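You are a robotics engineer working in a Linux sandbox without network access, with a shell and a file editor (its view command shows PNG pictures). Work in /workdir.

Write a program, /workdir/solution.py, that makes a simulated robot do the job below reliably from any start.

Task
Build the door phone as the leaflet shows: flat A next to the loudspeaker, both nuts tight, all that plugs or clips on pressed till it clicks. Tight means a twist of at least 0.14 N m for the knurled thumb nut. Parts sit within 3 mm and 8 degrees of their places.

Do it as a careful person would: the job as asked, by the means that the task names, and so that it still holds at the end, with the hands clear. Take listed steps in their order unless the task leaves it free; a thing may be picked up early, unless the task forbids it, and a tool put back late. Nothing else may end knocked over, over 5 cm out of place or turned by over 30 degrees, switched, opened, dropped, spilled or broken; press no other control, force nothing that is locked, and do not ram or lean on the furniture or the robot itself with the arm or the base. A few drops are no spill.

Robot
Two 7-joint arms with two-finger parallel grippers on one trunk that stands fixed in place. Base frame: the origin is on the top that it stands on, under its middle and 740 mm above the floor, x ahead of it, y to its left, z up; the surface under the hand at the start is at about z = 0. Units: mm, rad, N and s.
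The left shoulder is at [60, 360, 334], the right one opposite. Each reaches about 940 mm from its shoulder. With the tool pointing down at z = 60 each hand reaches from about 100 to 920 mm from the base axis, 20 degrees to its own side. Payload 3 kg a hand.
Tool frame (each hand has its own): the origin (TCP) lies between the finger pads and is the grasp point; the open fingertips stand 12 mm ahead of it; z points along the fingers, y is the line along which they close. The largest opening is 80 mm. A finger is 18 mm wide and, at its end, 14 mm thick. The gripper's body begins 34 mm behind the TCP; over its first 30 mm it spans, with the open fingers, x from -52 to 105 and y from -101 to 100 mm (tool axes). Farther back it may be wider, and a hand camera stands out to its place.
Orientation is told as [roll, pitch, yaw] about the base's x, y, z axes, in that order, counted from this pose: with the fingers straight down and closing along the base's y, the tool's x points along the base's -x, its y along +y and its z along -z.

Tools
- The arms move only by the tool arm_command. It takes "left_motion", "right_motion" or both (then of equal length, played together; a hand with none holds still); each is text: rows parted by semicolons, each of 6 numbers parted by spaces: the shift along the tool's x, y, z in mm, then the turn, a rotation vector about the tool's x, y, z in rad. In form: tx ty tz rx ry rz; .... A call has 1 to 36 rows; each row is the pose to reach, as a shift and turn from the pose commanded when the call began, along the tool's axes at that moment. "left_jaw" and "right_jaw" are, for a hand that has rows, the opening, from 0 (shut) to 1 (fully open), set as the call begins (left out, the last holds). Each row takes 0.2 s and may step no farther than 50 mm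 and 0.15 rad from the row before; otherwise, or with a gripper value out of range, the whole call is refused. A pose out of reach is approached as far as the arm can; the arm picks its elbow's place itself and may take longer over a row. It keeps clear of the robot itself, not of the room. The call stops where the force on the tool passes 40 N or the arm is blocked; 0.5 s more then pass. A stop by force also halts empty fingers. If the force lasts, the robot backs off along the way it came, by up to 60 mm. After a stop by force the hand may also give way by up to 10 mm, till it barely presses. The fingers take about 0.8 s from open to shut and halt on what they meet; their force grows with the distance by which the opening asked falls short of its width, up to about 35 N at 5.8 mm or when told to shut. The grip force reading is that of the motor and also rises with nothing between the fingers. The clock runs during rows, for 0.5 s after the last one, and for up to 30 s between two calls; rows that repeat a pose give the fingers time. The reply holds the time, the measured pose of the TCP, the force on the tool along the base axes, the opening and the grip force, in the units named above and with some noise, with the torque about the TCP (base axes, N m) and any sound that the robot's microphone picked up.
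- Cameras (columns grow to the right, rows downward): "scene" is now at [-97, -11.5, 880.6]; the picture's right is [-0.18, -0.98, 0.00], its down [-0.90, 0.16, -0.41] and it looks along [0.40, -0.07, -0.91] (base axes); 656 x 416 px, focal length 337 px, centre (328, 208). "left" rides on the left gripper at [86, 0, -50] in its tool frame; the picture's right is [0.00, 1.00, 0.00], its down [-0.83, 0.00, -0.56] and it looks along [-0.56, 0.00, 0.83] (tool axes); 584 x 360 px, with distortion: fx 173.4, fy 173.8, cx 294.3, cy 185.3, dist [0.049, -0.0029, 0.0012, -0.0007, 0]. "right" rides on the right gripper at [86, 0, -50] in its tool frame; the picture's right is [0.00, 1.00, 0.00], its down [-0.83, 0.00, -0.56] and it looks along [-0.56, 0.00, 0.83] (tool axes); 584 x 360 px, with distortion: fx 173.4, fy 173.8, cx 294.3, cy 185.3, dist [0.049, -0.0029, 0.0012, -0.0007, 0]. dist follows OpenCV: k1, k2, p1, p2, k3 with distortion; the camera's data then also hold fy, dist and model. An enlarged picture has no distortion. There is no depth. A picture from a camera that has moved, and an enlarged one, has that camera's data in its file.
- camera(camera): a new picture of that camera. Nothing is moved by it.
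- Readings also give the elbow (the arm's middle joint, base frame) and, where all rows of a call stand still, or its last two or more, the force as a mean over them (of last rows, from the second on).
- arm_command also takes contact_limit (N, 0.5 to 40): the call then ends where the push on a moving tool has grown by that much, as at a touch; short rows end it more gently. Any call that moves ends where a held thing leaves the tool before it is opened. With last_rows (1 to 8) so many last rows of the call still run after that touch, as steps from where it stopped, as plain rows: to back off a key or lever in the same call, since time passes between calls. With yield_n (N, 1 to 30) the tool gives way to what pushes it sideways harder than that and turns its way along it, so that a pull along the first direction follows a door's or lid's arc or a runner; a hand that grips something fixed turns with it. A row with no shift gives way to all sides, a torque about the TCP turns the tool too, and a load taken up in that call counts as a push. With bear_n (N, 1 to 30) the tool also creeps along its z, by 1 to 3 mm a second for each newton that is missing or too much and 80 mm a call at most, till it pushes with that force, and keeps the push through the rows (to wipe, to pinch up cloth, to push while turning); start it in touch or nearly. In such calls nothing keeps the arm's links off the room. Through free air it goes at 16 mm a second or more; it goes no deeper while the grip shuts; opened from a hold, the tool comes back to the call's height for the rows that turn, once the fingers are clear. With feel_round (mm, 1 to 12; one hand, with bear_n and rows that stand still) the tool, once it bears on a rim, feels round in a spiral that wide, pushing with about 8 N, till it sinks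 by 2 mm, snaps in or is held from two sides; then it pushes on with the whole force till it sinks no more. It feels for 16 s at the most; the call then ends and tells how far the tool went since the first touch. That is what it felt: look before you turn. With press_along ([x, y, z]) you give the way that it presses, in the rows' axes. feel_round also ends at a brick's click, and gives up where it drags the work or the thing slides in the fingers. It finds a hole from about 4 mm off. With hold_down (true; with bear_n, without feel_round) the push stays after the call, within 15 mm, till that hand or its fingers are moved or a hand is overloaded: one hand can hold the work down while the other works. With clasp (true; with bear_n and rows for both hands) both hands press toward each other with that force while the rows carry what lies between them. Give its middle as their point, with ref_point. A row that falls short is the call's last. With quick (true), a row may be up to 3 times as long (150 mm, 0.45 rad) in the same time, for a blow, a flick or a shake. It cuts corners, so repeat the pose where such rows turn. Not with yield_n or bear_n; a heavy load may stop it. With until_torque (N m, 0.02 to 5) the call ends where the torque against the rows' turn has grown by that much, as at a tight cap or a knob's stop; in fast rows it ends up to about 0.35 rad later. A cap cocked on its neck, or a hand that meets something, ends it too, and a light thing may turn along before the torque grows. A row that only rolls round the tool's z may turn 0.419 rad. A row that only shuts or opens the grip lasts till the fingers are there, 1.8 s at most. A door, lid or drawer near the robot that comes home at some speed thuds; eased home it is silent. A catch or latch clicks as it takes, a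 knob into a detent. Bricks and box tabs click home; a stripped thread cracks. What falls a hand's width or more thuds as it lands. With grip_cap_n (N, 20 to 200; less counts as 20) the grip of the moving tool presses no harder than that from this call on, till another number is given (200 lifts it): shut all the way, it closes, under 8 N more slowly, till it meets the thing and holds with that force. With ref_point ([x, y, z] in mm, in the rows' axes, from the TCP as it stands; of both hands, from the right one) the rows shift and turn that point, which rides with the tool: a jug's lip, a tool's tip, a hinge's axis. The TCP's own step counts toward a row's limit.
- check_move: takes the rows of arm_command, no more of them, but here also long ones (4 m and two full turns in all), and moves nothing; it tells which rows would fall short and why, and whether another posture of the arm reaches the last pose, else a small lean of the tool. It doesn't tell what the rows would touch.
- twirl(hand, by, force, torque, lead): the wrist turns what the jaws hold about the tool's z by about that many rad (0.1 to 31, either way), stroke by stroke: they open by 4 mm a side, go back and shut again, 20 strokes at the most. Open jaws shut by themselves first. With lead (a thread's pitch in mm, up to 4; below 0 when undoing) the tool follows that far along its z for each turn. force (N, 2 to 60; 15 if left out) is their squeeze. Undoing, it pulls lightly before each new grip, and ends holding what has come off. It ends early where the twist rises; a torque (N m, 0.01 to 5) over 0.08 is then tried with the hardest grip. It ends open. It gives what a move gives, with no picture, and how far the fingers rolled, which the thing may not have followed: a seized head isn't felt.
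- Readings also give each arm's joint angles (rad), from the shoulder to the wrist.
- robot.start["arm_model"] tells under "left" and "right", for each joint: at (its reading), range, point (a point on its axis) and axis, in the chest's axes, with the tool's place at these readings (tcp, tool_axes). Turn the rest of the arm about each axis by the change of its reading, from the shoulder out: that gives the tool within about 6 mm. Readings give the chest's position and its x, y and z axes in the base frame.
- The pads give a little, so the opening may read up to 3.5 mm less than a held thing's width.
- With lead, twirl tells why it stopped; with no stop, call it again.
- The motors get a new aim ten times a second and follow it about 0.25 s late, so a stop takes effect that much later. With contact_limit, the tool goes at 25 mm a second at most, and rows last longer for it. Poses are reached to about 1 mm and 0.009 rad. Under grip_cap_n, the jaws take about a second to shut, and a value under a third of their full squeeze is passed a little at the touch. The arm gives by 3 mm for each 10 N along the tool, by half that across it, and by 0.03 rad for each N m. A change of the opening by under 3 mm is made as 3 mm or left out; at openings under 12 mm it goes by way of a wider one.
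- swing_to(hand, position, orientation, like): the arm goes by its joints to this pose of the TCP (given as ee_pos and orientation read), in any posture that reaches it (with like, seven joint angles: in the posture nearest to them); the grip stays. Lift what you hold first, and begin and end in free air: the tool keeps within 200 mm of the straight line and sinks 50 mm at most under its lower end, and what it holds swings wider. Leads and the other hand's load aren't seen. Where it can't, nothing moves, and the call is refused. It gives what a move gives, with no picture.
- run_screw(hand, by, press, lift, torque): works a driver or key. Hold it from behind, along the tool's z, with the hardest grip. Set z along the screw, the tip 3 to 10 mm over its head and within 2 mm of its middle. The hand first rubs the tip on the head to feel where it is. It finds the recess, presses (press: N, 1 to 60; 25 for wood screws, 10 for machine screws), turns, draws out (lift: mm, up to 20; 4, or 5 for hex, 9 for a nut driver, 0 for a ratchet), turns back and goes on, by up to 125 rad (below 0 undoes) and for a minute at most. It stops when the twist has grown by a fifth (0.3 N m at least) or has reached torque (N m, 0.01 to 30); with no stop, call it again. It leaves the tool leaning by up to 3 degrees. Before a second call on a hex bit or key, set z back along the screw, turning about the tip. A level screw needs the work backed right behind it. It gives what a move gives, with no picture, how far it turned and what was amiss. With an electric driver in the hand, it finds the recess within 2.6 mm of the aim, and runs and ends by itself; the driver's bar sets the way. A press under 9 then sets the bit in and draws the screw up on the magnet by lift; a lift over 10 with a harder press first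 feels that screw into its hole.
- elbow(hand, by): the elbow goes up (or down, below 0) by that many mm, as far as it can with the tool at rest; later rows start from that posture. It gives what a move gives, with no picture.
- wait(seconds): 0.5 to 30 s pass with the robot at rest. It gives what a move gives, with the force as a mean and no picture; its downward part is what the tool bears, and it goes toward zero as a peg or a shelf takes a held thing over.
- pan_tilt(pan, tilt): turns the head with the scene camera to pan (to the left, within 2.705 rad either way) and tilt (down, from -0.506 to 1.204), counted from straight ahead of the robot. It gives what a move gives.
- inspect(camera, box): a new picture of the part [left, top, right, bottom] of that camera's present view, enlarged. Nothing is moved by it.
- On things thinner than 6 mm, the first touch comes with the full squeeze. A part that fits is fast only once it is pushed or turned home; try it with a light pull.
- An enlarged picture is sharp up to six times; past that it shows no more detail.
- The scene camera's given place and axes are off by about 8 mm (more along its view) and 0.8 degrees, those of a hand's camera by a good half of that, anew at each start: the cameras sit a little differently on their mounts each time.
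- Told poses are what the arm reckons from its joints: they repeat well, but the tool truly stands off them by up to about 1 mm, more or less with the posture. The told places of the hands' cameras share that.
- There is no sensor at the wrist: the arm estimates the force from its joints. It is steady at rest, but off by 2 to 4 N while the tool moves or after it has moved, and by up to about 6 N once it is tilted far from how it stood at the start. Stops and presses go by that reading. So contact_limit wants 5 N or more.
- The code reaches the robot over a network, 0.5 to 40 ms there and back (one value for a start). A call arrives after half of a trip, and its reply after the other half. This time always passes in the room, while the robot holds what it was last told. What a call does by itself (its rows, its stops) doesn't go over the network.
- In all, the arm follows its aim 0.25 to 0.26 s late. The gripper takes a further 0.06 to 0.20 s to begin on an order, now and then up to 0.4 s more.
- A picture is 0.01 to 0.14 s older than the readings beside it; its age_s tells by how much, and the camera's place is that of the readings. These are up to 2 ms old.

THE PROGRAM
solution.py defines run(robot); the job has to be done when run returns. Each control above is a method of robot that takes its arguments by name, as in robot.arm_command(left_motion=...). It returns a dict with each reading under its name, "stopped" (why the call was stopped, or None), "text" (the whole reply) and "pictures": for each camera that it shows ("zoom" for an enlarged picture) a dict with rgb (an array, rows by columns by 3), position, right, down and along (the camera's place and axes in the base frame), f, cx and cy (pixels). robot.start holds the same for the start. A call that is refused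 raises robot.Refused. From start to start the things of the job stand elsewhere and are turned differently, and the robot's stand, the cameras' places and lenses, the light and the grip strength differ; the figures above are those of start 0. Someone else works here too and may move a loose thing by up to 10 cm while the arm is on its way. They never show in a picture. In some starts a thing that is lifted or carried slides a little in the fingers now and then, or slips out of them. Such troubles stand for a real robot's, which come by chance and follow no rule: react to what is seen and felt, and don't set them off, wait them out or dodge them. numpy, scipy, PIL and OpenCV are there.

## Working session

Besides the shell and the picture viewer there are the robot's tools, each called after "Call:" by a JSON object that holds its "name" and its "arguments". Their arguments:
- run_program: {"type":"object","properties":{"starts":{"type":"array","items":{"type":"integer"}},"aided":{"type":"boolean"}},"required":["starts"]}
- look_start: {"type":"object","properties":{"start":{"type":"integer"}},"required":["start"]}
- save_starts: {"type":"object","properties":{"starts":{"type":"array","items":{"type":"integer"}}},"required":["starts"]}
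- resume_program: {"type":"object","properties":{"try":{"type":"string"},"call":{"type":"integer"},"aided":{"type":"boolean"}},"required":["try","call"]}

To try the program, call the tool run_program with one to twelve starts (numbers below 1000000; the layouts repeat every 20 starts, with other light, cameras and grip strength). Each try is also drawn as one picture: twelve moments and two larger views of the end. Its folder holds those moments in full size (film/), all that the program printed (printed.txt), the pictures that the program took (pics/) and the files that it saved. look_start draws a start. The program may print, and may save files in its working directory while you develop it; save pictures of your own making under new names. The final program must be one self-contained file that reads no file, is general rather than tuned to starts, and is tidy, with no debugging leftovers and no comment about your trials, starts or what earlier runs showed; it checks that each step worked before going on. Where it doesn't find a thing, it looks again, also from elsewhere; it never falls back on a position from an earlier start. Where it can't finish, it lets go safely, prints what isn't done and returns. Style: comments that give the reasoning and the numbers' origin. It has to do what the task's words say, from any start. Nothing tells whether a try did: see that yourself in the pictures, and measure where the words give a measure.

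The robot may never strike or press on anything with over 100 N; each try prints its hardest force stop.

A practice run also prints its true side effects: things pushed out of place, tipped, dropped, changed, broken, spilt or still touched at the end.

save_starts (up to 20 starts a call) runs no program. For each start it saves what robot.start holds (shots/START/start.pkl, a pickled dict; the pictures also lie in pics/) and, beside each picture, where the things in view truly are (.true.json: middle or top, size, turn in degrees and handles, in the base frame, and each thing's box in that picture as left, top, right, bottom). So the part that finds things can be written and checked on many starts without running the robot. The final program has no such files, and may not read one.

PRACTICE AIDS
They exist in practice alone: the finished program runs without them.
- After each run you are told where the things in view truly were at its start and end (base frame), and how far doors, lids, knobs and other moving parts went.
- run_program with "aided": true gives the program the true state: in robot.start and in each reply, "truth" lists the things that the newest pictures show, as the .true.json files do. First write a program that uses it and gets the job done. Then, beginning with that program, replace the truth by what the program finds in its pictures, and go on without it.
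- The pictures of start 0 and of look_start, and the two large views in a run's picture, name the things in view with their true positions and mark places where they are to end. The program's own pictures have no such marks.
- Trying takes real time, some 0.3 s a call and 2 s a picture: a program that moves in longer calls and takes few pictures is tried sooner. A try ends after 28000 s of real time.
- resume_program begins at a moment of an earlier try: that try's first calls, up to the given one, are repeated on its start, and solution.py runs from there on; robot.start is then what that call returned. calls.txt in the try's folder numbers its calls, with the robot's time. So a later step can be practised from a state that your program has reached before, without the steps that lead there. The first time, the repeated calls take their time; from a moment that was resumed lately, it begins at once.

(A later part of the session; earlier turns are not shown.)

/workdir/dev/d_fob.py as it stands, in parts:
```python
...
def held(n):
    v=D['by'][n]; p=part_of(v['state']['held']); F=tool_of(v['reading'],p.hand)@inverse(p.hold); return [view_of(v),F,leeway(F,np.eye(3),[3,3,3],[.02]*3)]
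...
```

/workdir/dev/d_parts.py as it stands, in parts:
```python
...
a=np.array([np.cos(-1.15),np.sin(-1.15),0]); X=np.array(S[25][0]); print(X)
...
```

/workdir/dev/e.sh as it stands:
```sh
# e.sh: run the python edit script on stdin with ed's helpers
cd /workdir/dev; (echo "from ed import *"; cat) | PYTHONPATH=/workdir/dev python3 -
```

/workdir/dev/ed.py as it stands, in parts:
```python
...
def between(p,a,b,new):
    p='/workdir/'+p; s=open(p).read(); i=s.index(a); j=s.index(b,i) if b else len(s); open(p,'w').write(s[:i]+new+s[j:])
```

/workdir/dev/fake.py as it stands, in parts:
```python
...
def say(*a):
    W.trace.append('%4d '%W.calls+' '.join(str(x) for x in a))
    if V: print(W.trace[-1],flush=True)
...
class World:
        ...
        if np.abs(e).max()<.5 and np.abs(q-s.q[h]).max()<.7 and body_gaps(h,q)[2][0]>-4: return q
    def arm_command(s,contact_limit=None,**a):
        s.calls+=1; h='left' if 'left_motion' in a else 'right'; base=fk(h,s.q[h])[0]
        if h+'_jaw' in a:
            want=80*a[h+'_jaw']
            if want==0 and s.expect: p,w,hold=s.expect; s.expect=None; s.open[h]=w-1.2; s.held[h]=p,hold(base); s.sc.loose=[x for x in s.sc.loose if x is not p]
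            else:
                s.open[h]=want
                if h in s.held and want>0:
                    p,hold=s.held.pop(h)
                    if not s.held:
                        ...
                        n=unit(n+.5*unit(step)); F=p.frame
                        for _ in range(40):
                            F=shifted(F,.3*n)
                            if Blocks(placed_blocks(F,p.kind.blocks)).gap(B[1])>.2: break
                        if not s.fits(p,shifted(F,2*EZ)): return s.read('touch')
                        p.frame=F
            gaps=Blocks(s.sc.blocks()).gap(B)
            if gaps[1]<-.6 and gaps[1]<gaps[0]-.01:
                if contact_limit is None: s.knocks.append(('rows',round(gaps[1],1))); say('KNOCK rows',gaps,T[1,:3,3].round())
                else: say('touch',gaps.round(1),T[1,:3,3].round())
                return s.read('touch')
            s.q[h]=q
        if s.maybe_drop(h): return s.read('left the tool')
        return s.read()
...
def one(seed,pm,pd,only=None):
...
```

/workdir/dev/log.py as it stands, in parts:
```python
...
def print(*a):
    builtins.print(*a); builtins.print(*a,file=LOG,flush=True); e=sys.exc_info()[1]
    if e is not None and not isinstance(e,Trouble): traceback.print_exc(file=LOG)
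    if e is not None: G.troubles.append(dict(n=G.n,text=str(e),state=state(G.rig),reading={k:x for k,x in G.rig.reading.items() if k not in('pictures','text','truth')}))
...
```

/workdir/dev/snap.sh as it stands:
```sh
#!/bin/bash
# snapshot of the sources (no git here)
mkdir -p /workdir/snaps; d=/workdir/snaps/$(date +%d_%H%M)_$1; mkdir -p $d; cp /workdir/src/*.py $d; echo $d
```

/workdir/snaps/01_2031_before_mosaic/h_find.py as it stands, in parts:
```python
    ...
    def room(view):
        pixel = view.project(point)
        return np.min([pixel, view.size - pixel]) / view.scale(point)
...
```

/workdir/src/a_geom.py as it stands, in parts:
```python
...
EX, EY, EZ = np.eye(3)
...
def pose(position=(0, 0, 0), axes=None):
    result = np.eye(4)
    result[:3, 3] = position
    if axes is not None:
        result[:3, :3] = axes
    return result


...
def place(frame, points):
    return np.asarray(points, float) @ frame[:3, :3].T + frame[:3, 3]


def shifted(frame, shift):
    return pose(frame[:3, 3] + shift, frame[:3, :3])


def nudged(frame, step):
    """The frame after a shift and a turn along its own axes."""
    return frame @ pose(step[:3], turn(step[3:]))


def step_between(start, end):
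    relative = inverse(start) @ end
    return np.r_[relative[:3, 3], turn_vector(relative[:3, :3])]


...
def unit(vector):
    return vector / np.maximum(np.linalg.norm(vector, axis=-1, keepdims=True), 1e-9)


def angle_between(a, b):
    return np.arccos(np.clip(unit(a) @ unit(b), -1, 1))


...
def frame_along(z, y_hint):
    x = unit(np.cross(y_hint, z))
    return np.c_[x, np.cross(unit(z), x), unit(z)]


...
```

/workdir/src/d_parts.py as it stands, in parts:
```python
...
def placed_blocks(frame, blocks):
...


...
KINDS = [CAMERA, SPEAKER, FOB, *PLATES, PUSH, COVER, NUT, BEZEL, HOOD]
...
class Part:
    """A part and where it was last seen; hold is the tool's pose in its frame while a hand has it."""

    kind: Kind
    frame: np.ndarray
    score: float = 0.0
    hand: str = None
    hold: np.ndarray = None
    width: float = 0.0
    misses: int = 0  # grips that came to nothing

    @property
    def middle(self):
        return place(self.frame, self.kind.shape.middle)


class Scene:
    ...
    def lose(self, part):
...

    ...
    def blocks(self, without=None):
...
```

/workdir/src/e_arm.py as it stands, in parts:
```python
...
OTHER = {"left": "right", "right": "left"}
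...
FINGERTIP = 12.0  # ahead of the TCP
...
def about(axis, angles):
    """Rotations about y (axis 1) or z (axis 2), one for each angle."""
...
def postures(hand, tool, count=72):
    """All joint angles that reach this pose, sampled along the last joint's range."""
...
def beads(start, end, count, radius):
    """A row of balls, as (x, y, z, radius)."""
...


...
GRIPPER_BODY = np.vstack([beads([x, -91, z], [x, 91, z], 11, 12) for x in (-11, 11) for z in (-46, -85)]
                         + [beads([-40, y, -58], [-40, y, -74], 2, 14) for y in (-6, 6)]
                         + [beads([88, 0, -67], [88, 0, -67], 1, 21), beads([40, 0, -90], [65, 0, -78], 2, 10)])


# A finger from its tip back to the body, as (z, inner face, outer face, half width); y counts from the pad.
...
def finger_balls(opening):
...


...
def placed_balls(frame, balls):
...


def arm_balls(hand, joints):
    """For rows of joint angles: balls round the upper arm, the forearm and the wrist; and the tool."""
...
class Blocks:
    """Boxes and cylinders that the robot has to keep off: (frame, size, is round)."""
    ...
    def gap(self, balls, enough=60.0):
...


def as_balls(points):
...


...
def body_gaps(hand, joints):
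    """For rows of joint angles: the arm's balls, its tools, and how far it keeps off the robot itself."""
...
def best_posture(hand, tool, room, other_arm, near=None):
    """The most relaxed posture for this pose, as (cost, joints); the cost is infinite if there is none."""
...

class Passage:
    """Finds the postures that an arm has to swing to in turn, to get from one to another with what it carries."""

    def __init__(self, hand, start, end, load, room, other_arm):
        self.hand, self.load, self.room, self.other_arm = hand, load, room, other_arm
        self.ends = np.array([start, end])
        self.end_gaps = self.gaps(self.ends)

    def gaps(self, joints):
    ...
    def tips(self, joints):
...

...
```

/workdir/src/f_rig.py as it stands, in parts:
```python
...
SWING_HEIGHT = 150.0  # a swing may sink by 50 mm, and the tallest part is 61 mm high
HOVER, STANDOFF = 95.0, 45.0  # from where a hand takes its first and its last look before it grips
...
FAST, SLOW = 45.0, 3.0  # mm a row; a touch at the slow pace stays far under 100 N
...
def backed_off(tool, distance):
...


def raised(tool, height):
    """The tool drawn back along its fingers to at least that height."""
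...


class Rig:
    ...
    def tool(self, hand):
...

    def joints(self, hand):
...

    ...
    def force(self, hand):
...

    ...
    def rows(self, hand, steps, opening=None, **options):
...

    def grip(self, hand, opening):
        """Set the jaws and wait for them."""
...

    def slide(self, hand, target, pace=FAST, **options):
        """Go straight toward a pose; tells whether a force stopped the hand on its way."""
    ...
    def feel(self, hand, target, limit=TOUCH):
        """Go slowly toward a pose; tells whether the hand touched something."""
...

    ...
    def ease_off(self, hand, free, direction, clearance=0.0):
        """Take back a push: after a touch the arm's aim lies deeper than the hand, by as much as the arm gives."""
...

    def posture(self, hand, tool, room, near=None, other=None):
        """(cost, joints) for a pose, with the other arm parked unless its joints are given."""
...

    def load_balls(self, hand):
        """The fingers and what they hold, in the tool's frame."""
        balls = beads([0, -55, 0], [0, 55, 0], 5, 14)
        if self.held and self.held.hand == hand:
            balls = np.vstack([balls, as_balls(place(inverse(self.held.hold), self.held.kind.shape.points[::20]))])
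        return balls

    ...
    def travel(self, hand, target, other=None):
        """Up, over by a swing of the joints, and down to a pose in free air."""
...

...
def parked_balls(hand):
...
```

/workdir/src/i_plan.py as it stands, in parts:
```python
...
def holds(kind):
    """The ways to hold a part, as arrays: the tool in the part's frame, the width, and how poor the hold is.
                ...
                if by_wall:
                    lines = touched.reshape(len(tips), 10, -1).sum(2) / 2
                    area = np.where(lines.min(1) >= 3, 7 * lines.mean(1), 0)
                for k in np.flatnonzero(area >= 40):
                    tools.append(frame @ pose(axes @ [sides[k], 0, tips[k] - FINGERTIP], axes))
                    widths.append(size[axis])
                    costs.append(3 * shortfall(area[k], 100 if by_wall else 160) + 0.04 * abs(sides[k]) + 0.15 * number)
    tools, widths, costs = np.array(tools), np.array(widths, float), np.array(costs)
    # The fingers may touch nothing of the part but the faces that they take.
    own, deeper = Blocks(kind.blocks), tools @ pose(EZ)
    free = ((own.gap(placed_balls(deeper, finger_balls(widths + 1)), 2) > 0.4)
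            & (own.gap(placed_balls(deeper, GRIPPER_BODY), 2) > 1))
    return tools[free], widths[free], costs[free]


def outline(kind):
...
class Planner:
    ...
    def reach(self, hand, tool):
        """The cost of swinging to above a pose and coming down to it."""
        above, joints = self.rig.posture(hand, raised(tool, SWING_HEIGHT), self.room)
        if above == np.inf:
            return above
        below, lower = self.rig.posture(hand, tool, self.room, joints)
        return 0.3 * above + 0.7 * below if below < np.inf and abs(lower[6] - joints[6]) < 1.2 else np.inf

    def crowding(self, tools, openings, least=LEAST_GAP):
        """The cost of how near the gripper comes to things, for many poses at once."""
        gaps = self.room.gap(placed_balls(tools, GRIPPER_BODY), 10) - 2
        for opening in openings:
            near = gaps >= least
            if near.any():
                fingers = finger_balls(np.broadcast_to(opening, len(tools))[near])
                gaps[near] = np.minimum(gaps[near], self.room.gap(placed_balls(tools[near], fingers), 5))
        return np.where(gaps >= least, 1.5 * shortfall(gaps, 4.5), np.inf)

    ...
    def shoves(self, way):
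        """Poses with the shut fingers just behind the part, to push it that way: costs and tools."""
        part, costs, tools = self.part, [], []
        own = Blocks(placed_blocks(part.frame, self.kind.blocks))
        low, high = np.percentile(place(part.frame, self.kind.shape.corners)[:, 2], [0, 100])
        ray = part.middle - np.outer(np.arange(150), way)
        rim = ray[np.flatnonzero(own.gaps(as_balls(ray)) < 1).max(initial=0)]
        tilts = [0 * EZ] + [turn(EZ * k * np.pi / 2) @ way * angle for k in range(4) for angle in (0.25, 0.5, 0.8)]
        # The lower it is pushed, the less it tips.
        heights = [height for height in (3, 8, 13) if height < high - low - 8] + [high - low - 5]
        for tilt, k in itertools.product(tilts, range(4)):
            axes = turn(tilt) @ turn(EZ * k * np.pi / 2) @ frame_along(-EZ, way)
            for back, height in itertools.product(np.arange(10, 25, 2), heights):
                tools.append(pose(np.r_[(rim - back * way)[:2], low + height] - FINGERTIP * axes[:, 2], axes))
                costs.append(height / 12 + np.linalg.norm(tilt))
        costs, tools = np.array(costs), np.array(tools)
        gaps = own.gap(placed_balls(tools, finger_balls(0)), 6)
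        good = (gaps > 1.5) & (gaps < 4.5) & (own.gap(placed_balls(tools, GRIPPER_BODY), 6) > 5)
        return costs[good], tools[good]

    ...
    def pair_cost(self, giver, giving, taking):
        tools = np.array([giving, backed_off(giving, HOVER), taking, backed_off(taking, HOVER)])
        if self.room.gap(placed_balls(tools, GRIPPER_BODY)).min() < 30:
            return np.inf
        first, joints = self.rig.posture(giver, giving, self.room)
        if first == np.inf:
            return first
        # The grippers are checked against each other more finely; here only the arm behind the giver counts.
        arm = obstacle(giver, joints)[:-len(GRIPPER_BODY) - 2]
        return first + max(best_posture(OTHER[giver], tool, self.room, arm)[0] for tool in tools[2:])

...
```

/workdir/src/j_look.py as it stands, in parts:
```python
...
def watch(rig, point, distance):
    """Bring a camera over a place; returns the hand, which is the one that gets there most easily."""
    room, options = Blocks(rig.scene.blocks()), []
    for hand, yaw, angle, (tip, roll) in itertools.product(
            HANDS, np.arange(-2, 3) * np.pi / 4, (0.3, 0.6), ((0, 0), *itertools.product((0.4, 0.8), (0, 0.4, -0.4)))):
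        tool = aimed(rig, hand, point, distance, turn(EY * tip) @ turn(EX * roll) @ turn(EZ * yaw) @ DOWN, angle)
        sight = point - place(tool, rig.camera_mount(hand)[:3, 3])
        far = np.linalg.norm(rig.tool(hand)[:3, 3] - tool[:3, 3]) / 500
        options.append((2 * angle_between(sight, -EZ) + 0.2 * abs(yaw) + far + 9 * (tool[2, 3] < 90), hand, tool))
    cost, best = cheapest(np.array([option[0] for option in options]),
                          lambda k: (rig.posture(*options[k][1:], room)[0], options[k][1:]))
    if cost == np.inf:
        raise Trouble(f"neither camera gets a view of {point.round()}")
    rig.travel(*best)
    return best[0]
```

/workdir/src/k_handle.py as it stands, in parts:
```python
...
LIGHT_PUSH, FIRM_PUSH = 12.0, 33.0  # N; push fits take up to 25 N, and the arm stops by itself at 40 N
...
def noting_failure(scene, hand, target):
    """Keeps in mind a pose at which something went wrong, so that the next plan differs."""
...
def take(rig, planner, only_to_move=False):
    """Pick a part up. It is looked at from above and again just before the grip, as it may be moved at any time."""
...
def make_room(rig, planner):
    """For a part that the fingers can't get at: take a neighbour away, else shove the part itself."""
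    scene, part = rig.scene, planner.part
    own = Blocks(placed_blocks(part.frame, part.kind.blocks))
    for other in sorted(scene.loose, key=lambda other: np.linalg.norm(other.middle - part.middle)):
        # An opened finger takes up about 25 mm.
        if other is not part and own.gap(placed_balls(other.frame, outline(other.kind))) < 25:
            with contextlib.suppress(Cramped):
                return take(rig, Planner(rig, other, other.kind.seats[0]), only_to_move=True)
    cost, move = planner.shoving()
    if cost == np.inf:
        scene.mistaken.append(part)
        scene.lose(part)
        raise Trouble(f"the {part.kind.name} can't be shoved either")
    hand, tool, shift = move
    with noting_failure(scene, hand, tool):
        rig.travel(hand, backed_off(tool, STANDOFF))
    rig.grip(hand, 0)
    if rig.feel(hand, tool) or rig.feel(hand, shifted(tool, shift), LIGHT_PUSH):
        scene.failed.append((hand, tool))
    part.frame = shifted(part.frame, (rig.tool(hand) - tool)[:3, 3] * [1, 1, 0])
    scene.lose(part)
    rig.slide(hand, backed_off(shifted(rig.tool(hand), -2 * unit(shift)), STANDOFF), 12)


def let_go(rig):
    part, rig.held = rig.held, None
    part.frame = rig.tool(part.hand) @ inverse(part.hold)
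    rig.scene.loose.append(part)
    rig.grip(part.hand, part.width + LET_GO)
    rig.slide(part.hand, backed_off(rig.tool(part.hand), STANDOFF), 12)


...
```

```bash
cd /workdir && cut -c1-200 runs/042_start108/log.txt | grep -v "^ *[0-9]* *[0-9]* > arm_c.*TOUCH"
```

```text
  67   91 RESULT (8, 3, 0, 0, 0) F [ 6.1 -0.2  9.2] hand [-17.5  -0.2   0.1] cover [-7.  0.  0.] -89.0
  76  101 RESULT (15, 3, 0, 0, 0) F [10.1  2.8 13. ] hand [-15.2  -0.2  -0.1] cover [-7. -1.  0.] -90.0
  86  112 RESULT (25, 3, 0, 0, 0) F [-16.2   2.   25.4] hand [16.3 -2.5  0. ] cover [12. -1.  0.] -89.0
  95  121 RESULT (15, 8, 0, 0, 0) F [ 7.7  0.3 13.3] hand [-15.4  -0.9   0.1] cover [-8.  0.  0.] -91.0
 105  134 RESULT (15, 1.2, 0, 0, 0) F [11.7  1.8 16.6] hand [-13.1  -1.4   0.1] cover [-6.  0.  0.] -90.0
 115  144 RESULT (15, 3, -48, 0, 0) F [-8.7 -0.4 14.6] hand [17.8 -1.3  0.2] cover [13. -2.  0.] -94.0
 125  155 RESULT (15, 3, -30, 60, 0) F [ 9.6  2.2 15.8] hand [-14.5  -0.6   0.2] cover [-7.  0.  0.] -93.0
 134  166 RESULT (15, 3, -48, 0, 0.3) F [ 7.9  1.5 15.6] hand [-13.4  -0.6   0.2] cover [-2.  0.  0.] -92.0
 143  177 RESULT (15, 3, -48, 0, -0.3) F [10.8  2.5 17. ] hand [-15.4  -1.    0.1] cover [-6.  1.  0.] -91.0
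 152  187 RESULT (10, 3, -48, 0, 0.6) F [-7.6  0.1 11.2] hand [18.4 -0.9  0.2] cover [ 2. -1.  0.] -91.0
 152  187 end (174s) cpu 1s 126MB
```

```bash
cd /workdir && bash dev/e.sh <<'EOF'
sub('src/i_plan.py',('''        """The cost of swinging to above a pose and coming down to it."""
''','''        """The cost of swinging to above a pose and coming down to it."""
        way_down = np.linspace(raised(tool, SWING_HEIGHT), tool, 6)[:-1]
        if self.room.gap(placed_balls(way_down, GRIPPER_BODY), 5).min() < 3:
            return np.inf
'''),
('''        """Poses with the shut fingers just behind the part, to push it that way: costs and tools."""''',
'''        """Poses with the shut fingers just behind the part or just over it, to move it that way: costs and tools."""'''),
('''        costs, tools = np.array(costs), np.array(tools)
        gaps = own.gap(placed_balls(tools, finger_balls(0)), 6)''','''        # Dragged by its top, it needs no room behind it, but follows the fingers for only about half of the way.
        for k in range(4):
            tools.append(pose(np.r_[(rim + 6 * way)[:2], high + FINGERTIP + 3], about(2, k * np.pi / 2) @ frame_along(-EZ, way)))
            costs.append(3)
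        costs, tools = np.array(costs), np.array(tools)
        gaps = own.gap(placed_balls(tools, finger_balls(0)), 6)'''))
between('src/k_handle.py','''    with noting_failure(scene, hand, tool):
        rig.travel(hand, backed_off(tool, STANDOFF))''','def let_go','''    # Whatever comes of it, the same shove shouldn't be needed twice.
    scene.failed.append((hand, tool))
    rig.travel(hand, backed_off(tool, STANDOFF))
    rig.grip(hand, 0)
    free = rig.force(hand)
    if not rig.feel(hand, tool):
        if tool[2, 3] - FINGERTIP > place(part.frame, part.kind.shape.corners)[:, 2].max():
            rig.slide(hand, shifted(tool, shift - 3 * EZ), SLOW, bear_n=LIGHT_PUSH)
            rig.ease_off(hand, free, -EZ)
        else:
            rig.feel(hand, shifted(tool, shift), LIGHT_PUSH)
    part.frame = shifted(part.frame, (rig.tool(hand) - tool)[:3, 3] * [1, 1, 0])
    scene.lose(part)
    rig.slide(hand, backed_off(shifted(rig.tool(hand), -2 * unit(shift)), STANDOFF), 12)


''')
sub('src/j_look.py',('''        options.append((2 * angle_between(sight, -EZ) + 0.2 * abs(yaw) + far + 9 * (tool[2, 3] < 90), hand, tool))''',
'''        if room.gap(placed_balls(tool, np.vstack([GRIPPER_BODY, FINGER_BEADS]))) > 20:
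            options.append((2 * angle_between(sight, -EZ) + 0.2 * abs(yaw) + far + 9 * (tool[2, 3] < 90), hand, tool))'''))
sub('src/f_rig.py',('balls = beads([0, -55, 0], [0, 55, 0], 5, 14)','balls = FINGER_BEADS'))
sub('src/e_arm.py',('''beads([40, 0, -90], [65, 0, -78], 2, 10)])

''','''beads([40, 0, -90], [65, 0, -78], 2, 10)])
FINGER_BEADS = beads([0, -55, 0], [0, 55, 0], 5, 14)  # wherever the fingertips may be
'''))
sub('dev/fake.py',('''    def arm_command(s,contact_limit=None,**a):
        s.calls+=1;''','''    def arm_command(s,contact_limit=None,bear_n=None,**a):
        s.calls+=1;'''),('''        g0=None
''','''        if bear_n:
            d=(nudged(base,rows[-1])-base)[:3,3]*[1,1,0]; p=min(s.sc.loose,key=lambda p:Blocks(placed_blocks(p.frame,p.kind.blocks)).gap(as_balls([base[:3,3]]),200))
            p.frame=shifted(p.frame,d*.45); rows[:,2]=0; say('drag',d.round())
'''))
EOF
cd dev; export OPENBLAS_NUM_THREADS=1; timeout 100 python3 fake.py 111 112 0.6 0.3 v 9 2>&1 | head -22 | cut -c1-150;  timeout 100 python3 fake.py 110 111 0.6 0.3 v 9 2>&1 | head -14 | cut -c1-150; timeout 100 python3 fake.py 100 101 0.6 0.3 v 13 2>&1 | head -24 | cut -c1-150
```

```text
   0 ===== cover
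   0 take
   1 MOVED cover [476.  80.  24.] -> [511.  66.  24.]
   2 TROUBLE cover: the cover isn't where it seemed to be
   2 hunt
   4 take
   6 make_room [511.  67.  24.]
  13 drag [-80.   0.  -0.]
  14   now [475.  66.  24.]
  14 hunt
  16 take
  22 gripped left lean 0/0 open +12.0
  24 seat_part
seed 111 fails 0 calls 29 swings 7 round 0 shoves 1 1s
   0 ===== cover
   0 take
   1 MOVED cover [474.  30.  24.] -> [497. 109.  24.]
   2 TROUBLE cover: the cover isn't where it seemed to be
   2 hunt
   4 take
   6 make_room [496. 109.  24.]
  14   now [450. 109.  24.]
  14 hunt
  16 take
  23 gripped right lean 0/0 open +12.0
  25 seat_part
seed 110 fails 0 calls 32 swings 9 round 0 shoves 1 1s
   0 ===== rain hood
   0 take
   5 gripped right lean 0/0 open +12.0
   7 DROP rain hood [378. 251. 120.] -> [422. 225.  42.]
   7 TROUBLE rain hood: the rain hood slipped out of the fingers
   7 hunt
   9 take
  13 touch [-0.4 -1.3] [454. 235.  85.]
  15 TROUBLE rain hood: the right hand didn't get hold of the rain hood
  15 take
  22 KNOCK rows [ 1.34 -1.39] [464. 224.  81.]
  22 TROUBLE rain hood: the left hand didn't get to [464. 224.  81.]
  22 take
  28 touch [ 0.9 -1. ] [452. 237.  84.]
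  30 TROUBLE rain hood: the left hand didn't get hold of the rain hood
  30 take
  35 TROUBLE rain hood: the rain hood isn't where it seemed to be
  35 hunt
  37 take
  42 touch [-0.5 -1.3] [450. 240.  85.]
  44 TROUBLE rain hood: the left hand didn't get hold of the rain hood
  44 take
  51 touch [ 0.9 -1.4] [469. 221.  80.]
  53 TROUBLE rain hood: the left hand didn't get hold of the rain hood
```

```bash
cd /workdir/dev; export OPENBLAS_NUM_THREADS=1; cat > t33.py <<'EOF'
from lib import *
for kind in KINDS:
    T,w,c=holds(kind); own=Blocks(kind.blocks); out=[]
    for back in (0,10,20,30,45):
        P=T@pose(-back*EZ); out.append(np.minimum(own.gap(placed_balls(P,finger_balls(np.minimum(w+12,80))),5),own.gap(placed_balls(P,finger_balls(w+4.5)),5)))
    g=np.min(out,0); print(kind.name,len(T),(g<0).sum(),(g<1.5).sum(),'widths',set(w[g<1.5]))
EOF
python3 t33.py; sed -n '/def hood_faces/,/^def /p' ../src/c_shapes.py
```

```text
camera module 8694 78 138 widths {np.float64(14.0)}
loudspeaker 1798 0 0 widths set()
fob reader 12666 0 0 widths set()
name plate A 13076 0 0 widths set()
name plate B 13076 0 0 widths set()
name plate C 13076 0 0 widths set()
bell push 1927 0 0 widths set()
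cover 1476 0 0 widths set()
thumb nut 1782 0 0 widths set()
lens bezel 1582 0 0 widths set()
rain hood 6060 580 684 widths {np.float64(3.0)}
def hood_faces():
    """Three walls 3 mm thick; the side walls slope down toward the open end and have a lead-in below."""
    half = np.array([[32.5, 32.5, 30], [-5, 32.5, 52], [-32.5, 32.5, 52]])
    outside = np.vstack([half, half[::-1] * [1, -1, 1]])
    inside = outside - np.c_[[0, 0, -3, -3, 0, 0], np.sign(outside[:, 1]) * 3, np.zeros(6)]
    high = np.vstack([outside, inside[::-1]])
    throat = high * [1, 1, 0] + 6 * EZ
    low = high * [1, 1, 0] + 1.2 * np.outer(np.sign(high[:, 1]) * (np.arange(12) >= 6), EY)
    strips = [[k, k + 1, 10 - k, 11 - k] for k in range(5)]
    # Grooves set the end wall off from the side walls.
    end_wall = np.array([[-32.5 - DECAL, y, z] for y, z in ((29.7, 0), (-29.7, 0), (-29.5, 52), (29.5, 52))])
    return (sweep(low, "dark", throat, "dark", high) + [(high[strip], "dark") for strip in strips]
            + [(low[strip[::-1]], "dark") for strip in strips] + [(end_wall, "dark")])


# The board's nests for the parts, as (outer size, hole, place), and the chassis' cradle; in the chassis' frame.
NESTS = ([((30, 38), (19, 27), (-315, -20)), ((32, 32), (21, 21), (-250, -20))]
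         + [((20, 20), (8.5, 8.5), (x, 30)) for x in (190, 245, 300)]
         + [((23, 35), (12, 24), (x, -35)) for x in (190, 245, 300)])
NEST_HEIGHT, CRADLE, BOARD_MIDDLE = 8, (297, 79), (0, 50)


def nest_faces():
```

```bash
cd /workdir && bash dev/e.sh <<'EOF'
sub('src/i_plan.py',('''    # The fingers may touch nothing of the part but the faces that they take.
''','''    # The fingers may touch nothing of the part but the faces that they take, nor on their way there.
'''),('''            & (own.gap(placed_balls(deeper, GRIPPER_BODY), 2) > 1))
''','''            & (own.gap(placed_balls(deeper, GRIPPER_BODY), 2) > 1))
    for back in (0, 15, 30):
        free &= own.gap(placed_balls(tools @ pose(-back * EZ), finger_balls(widths + 12)), 2) > 1
'''))
EOF
cd dev; export OPENBLAS_NUM_THREADS=1; timeout 100 python3 fake.py 100 101 0.6 0.3 v 13 2>&1 | head -24 | cut -c1-150; sed -i "s/s.knocks.append(('rows',round(gaps\[1\],1)))/s.knocks.append(('rows',round(float(gaps[1]),1)))/" fake.py;  (python3 fake.py 100 112 0.6 0.3 > /tmp/f1.txt 2>&1 &) ; (python3 fake.py 112 124 0.6 0.3 > /tmp/f2.txt 2>&1 &); sleep 450; cat /tmp/f1.txt /tmp/f2.txt | cut -c1-300
```

```text
   0 ===== rain hood
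   0 take
   5 gripped right lean 0/0 open +12.0
   7 DROP rain hood [378. 251. 117.] -> [421. 226.  42.]
   7 TROUBLE rain hood: the rain hood slipped out of the fingers
   7 hunt
   9 take
  11 make_room [421. 226.  42.]
  19   now [361. 182.  42.]
  19 hunt
  21 take
  27 gripped left lean 45/135 open +12.0
  29 hand_over
  37 gripped right lean 81/0 open +10.0
  39 seat_part
seed 100 fails 0 calls 48 swings 13 round 0 shoves 1 4s
100/6 bell push ok calls 63 16s [] ['DROP bell push [ 393. -360.  150.] -> [ 287. -329.   22.]'] ["the right hand didn't get to [ 393. -360.   69.]", "the right hand didn't get to [299. -19. 243.]"]
seed 100 fails 0 calls 474 swings 105 round 1 shoves 2 122s
seed 101 fails 0 calls 387 swings 89 round 0 shoves 0 66s
seed 102 fails 0 calls 471 swings 105 round 0 shoves 1 97s
103/5 name plate C ok calls 85 12s [] ['DROP name plate C [ 309. -150.  148.] -> [ 380. -145.   22.]'] ["the left hand didn't get to [ 294. -112.  237.]", "the name plate C didn't go in"]
seed 103 fails 0 calls 485 swings 110 round 0 shoves 0 97s
seed 112 fails 0 calls 377 swings 79 round 0 shoves 0 59s
113/2 fob reader ok calls 45 2s [('rows', -2.1)] ['DROP fob reader [271. 345. 150.] -> [343. 294.  23.]'] []
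seed 113 fails 0 calls 540 swings 137 round 1 shoves 5 101s
seed 114 fails 0 calls 392 swings 90 round 0 shoves 0 51s
seed 115 fails 0 calls 382 swings 83 round 0 shoves 1 88s
seed 116 fails 0 calls 467 swings 107 round 0 shoves 0 95s
```

```bash
cd /workdir && bash dev/snap.sh routes_shoves >/dev/null; pgrep -af fake.py; cat /tmp/f1.txt /tmp/f2.txt | cut -c1-300 | tail -32
```

```text
seed 100 fails 0 calls 474 swings 105 round 1 shoves 2 122s
seed 101 fails 0 calls 387 swings 89 round 0 shoves 0 66s
seed 102 fails 0 calls 471 swings 105 round 0 shoves 1 97s
103/5 name plate C ok calls 85 12s [] ['DROP name plate C [ 309. -150.  148.] -> [ 380. -145.   22.]'] ["the left hand didn't get to [ 294. -112.  237.]", "the name plate C didn't go in"]
seed 103 fails 0 calls 485 swings 110 round 0 shoves 0 97s
seed 104 fails 0 calls 509 swings 107 round 0 shoves 0 96s
seed 105 fails 0 calls 402 swings 93 round 0 shoves 1 61s
seed 106 fails 0 calls 418 swings 90 round 0 shoves 0 56s
seed 107 fails 0 calls 457 swings 98 round 0 shoves 3 81s
seed 108 fails 0 calls 443 swings 106 round 0 shoves 1 56s
109/5 name plate C ok calls 17 1s [('rows', -2.4)] ['MOVED name plate C [ 305. -111.   22.] -> [ 305. -111.   22.]'] []
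seed 109 fails 0 calls 394 swings 81 round 1 shoves 0 69s
seed 110 fails 0 calls 402 swings 91 round 0 shoves 1 68s
111/1 loudspeaker ok calls 56 15s [] ['DROP loudspeaker [362. 275. 150.] -> [337. 279.  16.]'] ["the loudspeaker didn't go in"]
seed 111 fails 0 calls 430 swings 102 round 0 shoves 1 100s
seed 112 fails 0 calls 377 swings 79 round 0 shoves 0 59s
113/2 fob reader ok calls 45 2s [('rows', -2.1)] ['DROP fob reader [271. 345. 150.] -> [343. 294.  23.]'] []
seed 113 fails 0 calls 540 swings 137 round 1 shoves 5 101s
seed 114 fails 0 calls 392 swings 90 round 0 shoves 0 51s
seed 115 fails 0 calls 382 swings 83 round 0 shoves 1 88s
seed 116 fails 0 calls 467 swings 107 round 0 shoves 0 95s
seed 117 fails 0 calls 420 swings 81 round 0 shoves 1 87s
seed 118 fails 0 calls 390 swings 85 round 0 shoves 0 54s
seed 119 fails 0 calls 365 swings 81 round 0 shoves 1 58s
120/6 bell push FAIL calls 114 14s [] ['MOVED bell push [ 391. -353.   16.] -> [ 390. -399.   16.]'] ["the right hand didn't get to [ 519. -256.  227.]", "the right hand didn't get to [ 562. -122.  303.]", "the right hand didn't get to [ 568. -107.  320.]", "the right hand didn't get to [299. -19. 2
seed 120 fails 1 calls 512 swings 103 round 1 shoves 1 100s
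121/13 rain hood ok calls 17 1s [('swing', 3)] ['MOVED rain hood [523. 363.  31.] -> [523. 363.  31.]'] []
seed 121 fails 0 calls 440 swings 98 round 0 shoves 0 49s
122/4 name plate B ok calls 83 8s [] ['MOVED name plate B [ 312. -467.   22.] -> [ 354. -480.   22.]'] ["the name plate B didn't go in"]
seed 122 fails 0 calls 446 swings 91 round 1 shoves 0 73s
123/8 bell push FAIL calls 647 63s [] ['MOVED bell push [ 388. -108.   15.] -> [ 388. -108.   15.]'] []
seed 123 fails 1 calls 996 swings 208 round 0 shoves 35 107s
```

```bash
cd /workdir/dev; export OPENBLAS_NUM_THREADS=1; (timeout 200 python3 fake.py 120 121 0.6 0.3 v 6 2>&1 | head -30 | cut -c1-150; timeout 100 python3 fake.py 122 123 0.6 0.3 v 4 2>&1 | head -24 | cut -c1-150) > /tmp/g1.txt & timeout 200 python3 fake.py 123 124 0.6 0.3 v 2>&1 | awk '/===== bell/{n++} n==3' | head -40 | cut -c1-150; wait; cat /tmp/g1.txt
```

```text
 201 ===== bell push
 201 hunt
 203 MOVED bell push [ 388. -108.   15.] -> [ 388. -108.   15.]
 205 take
 207 make_room [ 389. -108.   15.]
 207 take
 214 gripped right lean 0/0 open +12.0
 216   now [ 388. -108.   15.]
 216 set_down [390. -11.  41.]
 222 take
 225 make_room [ 388. -108.   16.]
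 225 take
 232 gripped right lean 0/0 open +12.0
 234   now [ 388. -108.   15.]
 234 set_down [390. -71.  26.]
 240 take
 243 make_room [ 388. -108.   15.]
 243 take
 250 gripped right lean 0/0 open +12.0
 252   now [ 388. -108.   15.]
 252 set_down [390. -11.  38.]
 258 take
 261 make_room [ 388. -108.   15.]
 261 take
 268 gripped right lean 0/0 open +12.0
 270   now [ 388. -108.   15.]
 270 set_down [390. -71.  25.]
 274 touch [ 2.  -0.8] [390. -71.  24.]
 276 take
 279 make_room [ 388. -108.   16.]
 279 take
 286 gripped right lean 0/0 open +12.0
 288   now [ 388. -108.   15.]
 288 set_down [390. -10.  27.]
 294 take
 297 make_room [ 388. -108.   16.]
 297 take
 304 gripped right lean 0/0 open +12.0
 306   now [ 388. -108.   15.]
 306 set_down [390. -70.  26.]
   0 ===== bell push
   0 take
   1 MOVED bell push [ 391. -353.   16.] -> [ 390. -399.   16.]
   2 TROUBLE bell push: the bell push isn't where it seemed to be
   2 take
  12 gripped left lean 0/90 open +12.0
  14 set_down [390. 110.  25.]
  20 take
  28 gripped right lean 0/90 open +12.0
  30 hand_over
  37 gripped left lean 62/0 open +10.0
  39 short right [320.  20. 159.] [ 0.64  0.13  0.06  2.53 -1.75 -0.17 -1.71]
  40 short right [320.  20. 159.] [ 0.64  0.13  0.06  2.53 -1.75 -0.17 -1.71]
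  40 TROUBLE bell push: the right hand didn't get to [299. -19. 243.]
  40 seat_part
  40 ROUNDABOUT 2 0.0s
seed 120 fails 0 calls 51 swings 12 round 1 shoves 0 11s
   0 ===== name plate B
   0 take
   2 MOVED name plate B [ 312. -467.   22.] -> [ 354. -480.   22.]
  10 TROUBLE name plate B: the name plate B isn't where it seemed to be
  10 hunt
  16 take
  22 gripped right lean 0/0 open +12.0
  24 seat_part
  25 ROUNDABOUT 2 0.1s
  30 no insert
  31 TROUBLE name plate B: the name plate B didn't go in
  31 seat_part
  34 no insert
  35 TROUBLE name plate B: the name plate B didn't go in
  35 seat_part
  38 no insert
  39 TROUBLE name plate B: the name plate B didn't go in
  39 seat_part
  42 no insert
  43 TROUBLE name plate B: the name plate B didn't go in
  43 set_down [360.  90.  33.]
  49 take
  57 gripped left lean 0/0 open +12.0
  59 seat_part
```

```bash
cd /workdir/dev; export OPENBLAS_NUM_THREADS=1; cat > t34.py <<'EOF'
import fake as F
from fake import *
_r=Passage.roundabout
def r(self):
    print(' ends',self.ends.round(2),'\n',self.end_gaps.round(),self.tips(self.ends).round()); print(self.gaps(np.linspace(*self.ends,10)).round().T); x=_r(self); print(np.round(x,2)); return x
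Passage.roundabout=r
_i=L.insert
def i(rig,home):
    h=rig.held.hand; print('insert from',rig.joints(h).round(2),body_gaps(h,rig.joints(h))[2]); Q=postures(h,home); g=body_gaps(h,Q)[2]; print(len(Q),g.max(),Q[g.argmax()].round(2),rig.posture(h,home,Blocks(rig.scene.blocks()))); return _i(rig,home)
L.insert=i
F.V=True; one(int(sys.argv[1]),.6,.3,int(sys.argv[2]))
EOF
python3 t34.py 122 4 2>&1 | sed -n '7,24p' | cut -c1-160
```

```text
  22 gripped right lean 0/0 open +12.0
  24 seat_part
 ends [[-1.55 -1.19  1.43  2.86  1.33  1.24 -1.95]
 [-0.32 -0.73  1.29  2.88  1.05  0.84  1.59]] 
 [[ 60.  64. 215.]
 [ 60.  59. 255.]] [[ 354. -480.  150.]
 [ 299. -144.  150.]]
[[ 60.  60.  60.  60.  60.  60.  60.  60.  60.  60.]
 [ 64.  25. -11. -27. -12.  14.  41.  41.  49.  59.]
 [215. 209. 215. 231. 255. 286. 304. 289. 276. 255.]]
  25 ROUNDABOUT 3 0.1s
[[-1.97 -0.73  1.23  2.77  1.2   0.95 -0.75]
 [-0.92 -0.53  1.2   2.61  0.84  1.04  0.27]
 [-0.32 -0.73  1.29  2.88  1.05  0.84  1.59]]
insert from [-0.82 -0.58  1.9   2.81  1.37  0.56  1.38] [2.04]
25 95.84937467935612 [ 1.43  0.22 -0.46  2.86  0.88  0.13  1.67] (np.float64(1.607490547855026), array([ 1.92,  0.35, -0.88,  2.81,  1.22,  0.29,  1.43]))
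  31 no insert
  32 TROUBLE name plate B: the name plate B didn't go in
```

```bash
cd /workdir && bash dev/e.sh <<'EOF'
sub('src/e_arm.py',('''class Passage:''','''def line_cost(hand, start, end, room, other_arm):
    """(cost, the posture at the start) for a straight move between two poses that are turned alike."""
    first, one = best_posture(hand, start, room, other_arm)
    second, other = best_posture(hand, end, room, other_arm, one) if first < np.inf else (first, None)
    if second == np.inf:
        return second, None
    # If the elbow or the wrist has to turn over on the way, the halfway posture is far off the line.
    astray = step_between(arm_balls(hand, (one + other) / 2)[3][0], (start + end) / 2) / np.repeat([25, 0.2], 3)
    return (0.3 * first + 0.7 * second + astray @ astray, one) if astray @ astray < 20 else (np.inf, None)


class Passage:'''))
between('src/i_plan.py','''        above, joints = self.rig.posture(hand, raised''','    def crowding','''        return line_cost(hand, way_down[0], tool, self.room, parked_balls(OTHER[hand]))[0]

''')
sub('src/i_plan.py',('''        first, joints = self.rig.posture(giver, giving, self.room)
''','''        first, joints = line_cost(giver, *tools[:2], self.room, parked_balls(OTHER[giver]))
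'''),('''        return first + max(best_posture(OTHER[giver], tool, self.room, arm)[0] for tool in tools[2:])''',
'''        return first + line_cost(OTHER[giver], tools[3], tools[2], self.room, arm)[0]'''))
sub('src/d_parts.py',('''    misses: int = 0  # grips that came to nothing
''','''    misses: int = 0  # grips that came to nothing
    made_way: bool = False  # it has been moved for the sake of another part
'''))
sub('src/k_handle.py',('''        if other is not part and own.gap(placed_balls(other.frame, outline(other.kind))) < 25:
''','''        if other is not part and not other.made_way and own.gap(placed_balls(other.frame, outline(other.kind))) < 25:
            other.made_way = True
'''))
EOF
cd dev; export OPENBLAS_NUM_THREADS=1; cat > t35.py <<'EOF'
import fake as F
from fake import *
A=[]
_l=L.line_cost
def l(hand,start,end,room,oa):
    first,one=best_posture(hand,start,room,oa)
    if first<np.inf:
        s,o=best_posture(hand,end,room,oa,one)
        if s<np.inf: a=step_between(arm_balls(hand,(one+o)/2)[3][0],(start+end)/2)/np.repeat([25,.2],3); A.append(a@a)
    return _l(hand,start,end,room,oa)
L.line_cost=l
one(120,.6,.3); print(len(A),np.percentile(A,[25,50,75,90,95,99]))
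EOF
python3 t35.py & python3 fake.py 122 124 .6 .3; wait
```

```text
seed 122 fails 0 calls 399 swings 86 round 0 shoves 0 95s
120/13 rain hood ok calls 96 28s [('swing', 4)] ['DROP rain hood [377. 252.  74.] -> [366. 244.  42.]'] ["the right hand didn't get hold of the rain hood"]
seed 120 fails 0 calls 456 swings 98 round 0 shoves 1 141s
10107 [  0.04   0.2    2.3   21.94  71.29 252.25]
123/8 bell push FAIL calls 143 32s [] ['MOVED bell push [ 388. -108.   15.] -> [ 388. -108.   15.]'] ["the bell push can't be shoved either"]
seed 123 fails 1 calls 601 swings 154 round 0 shoves 25 113s
```

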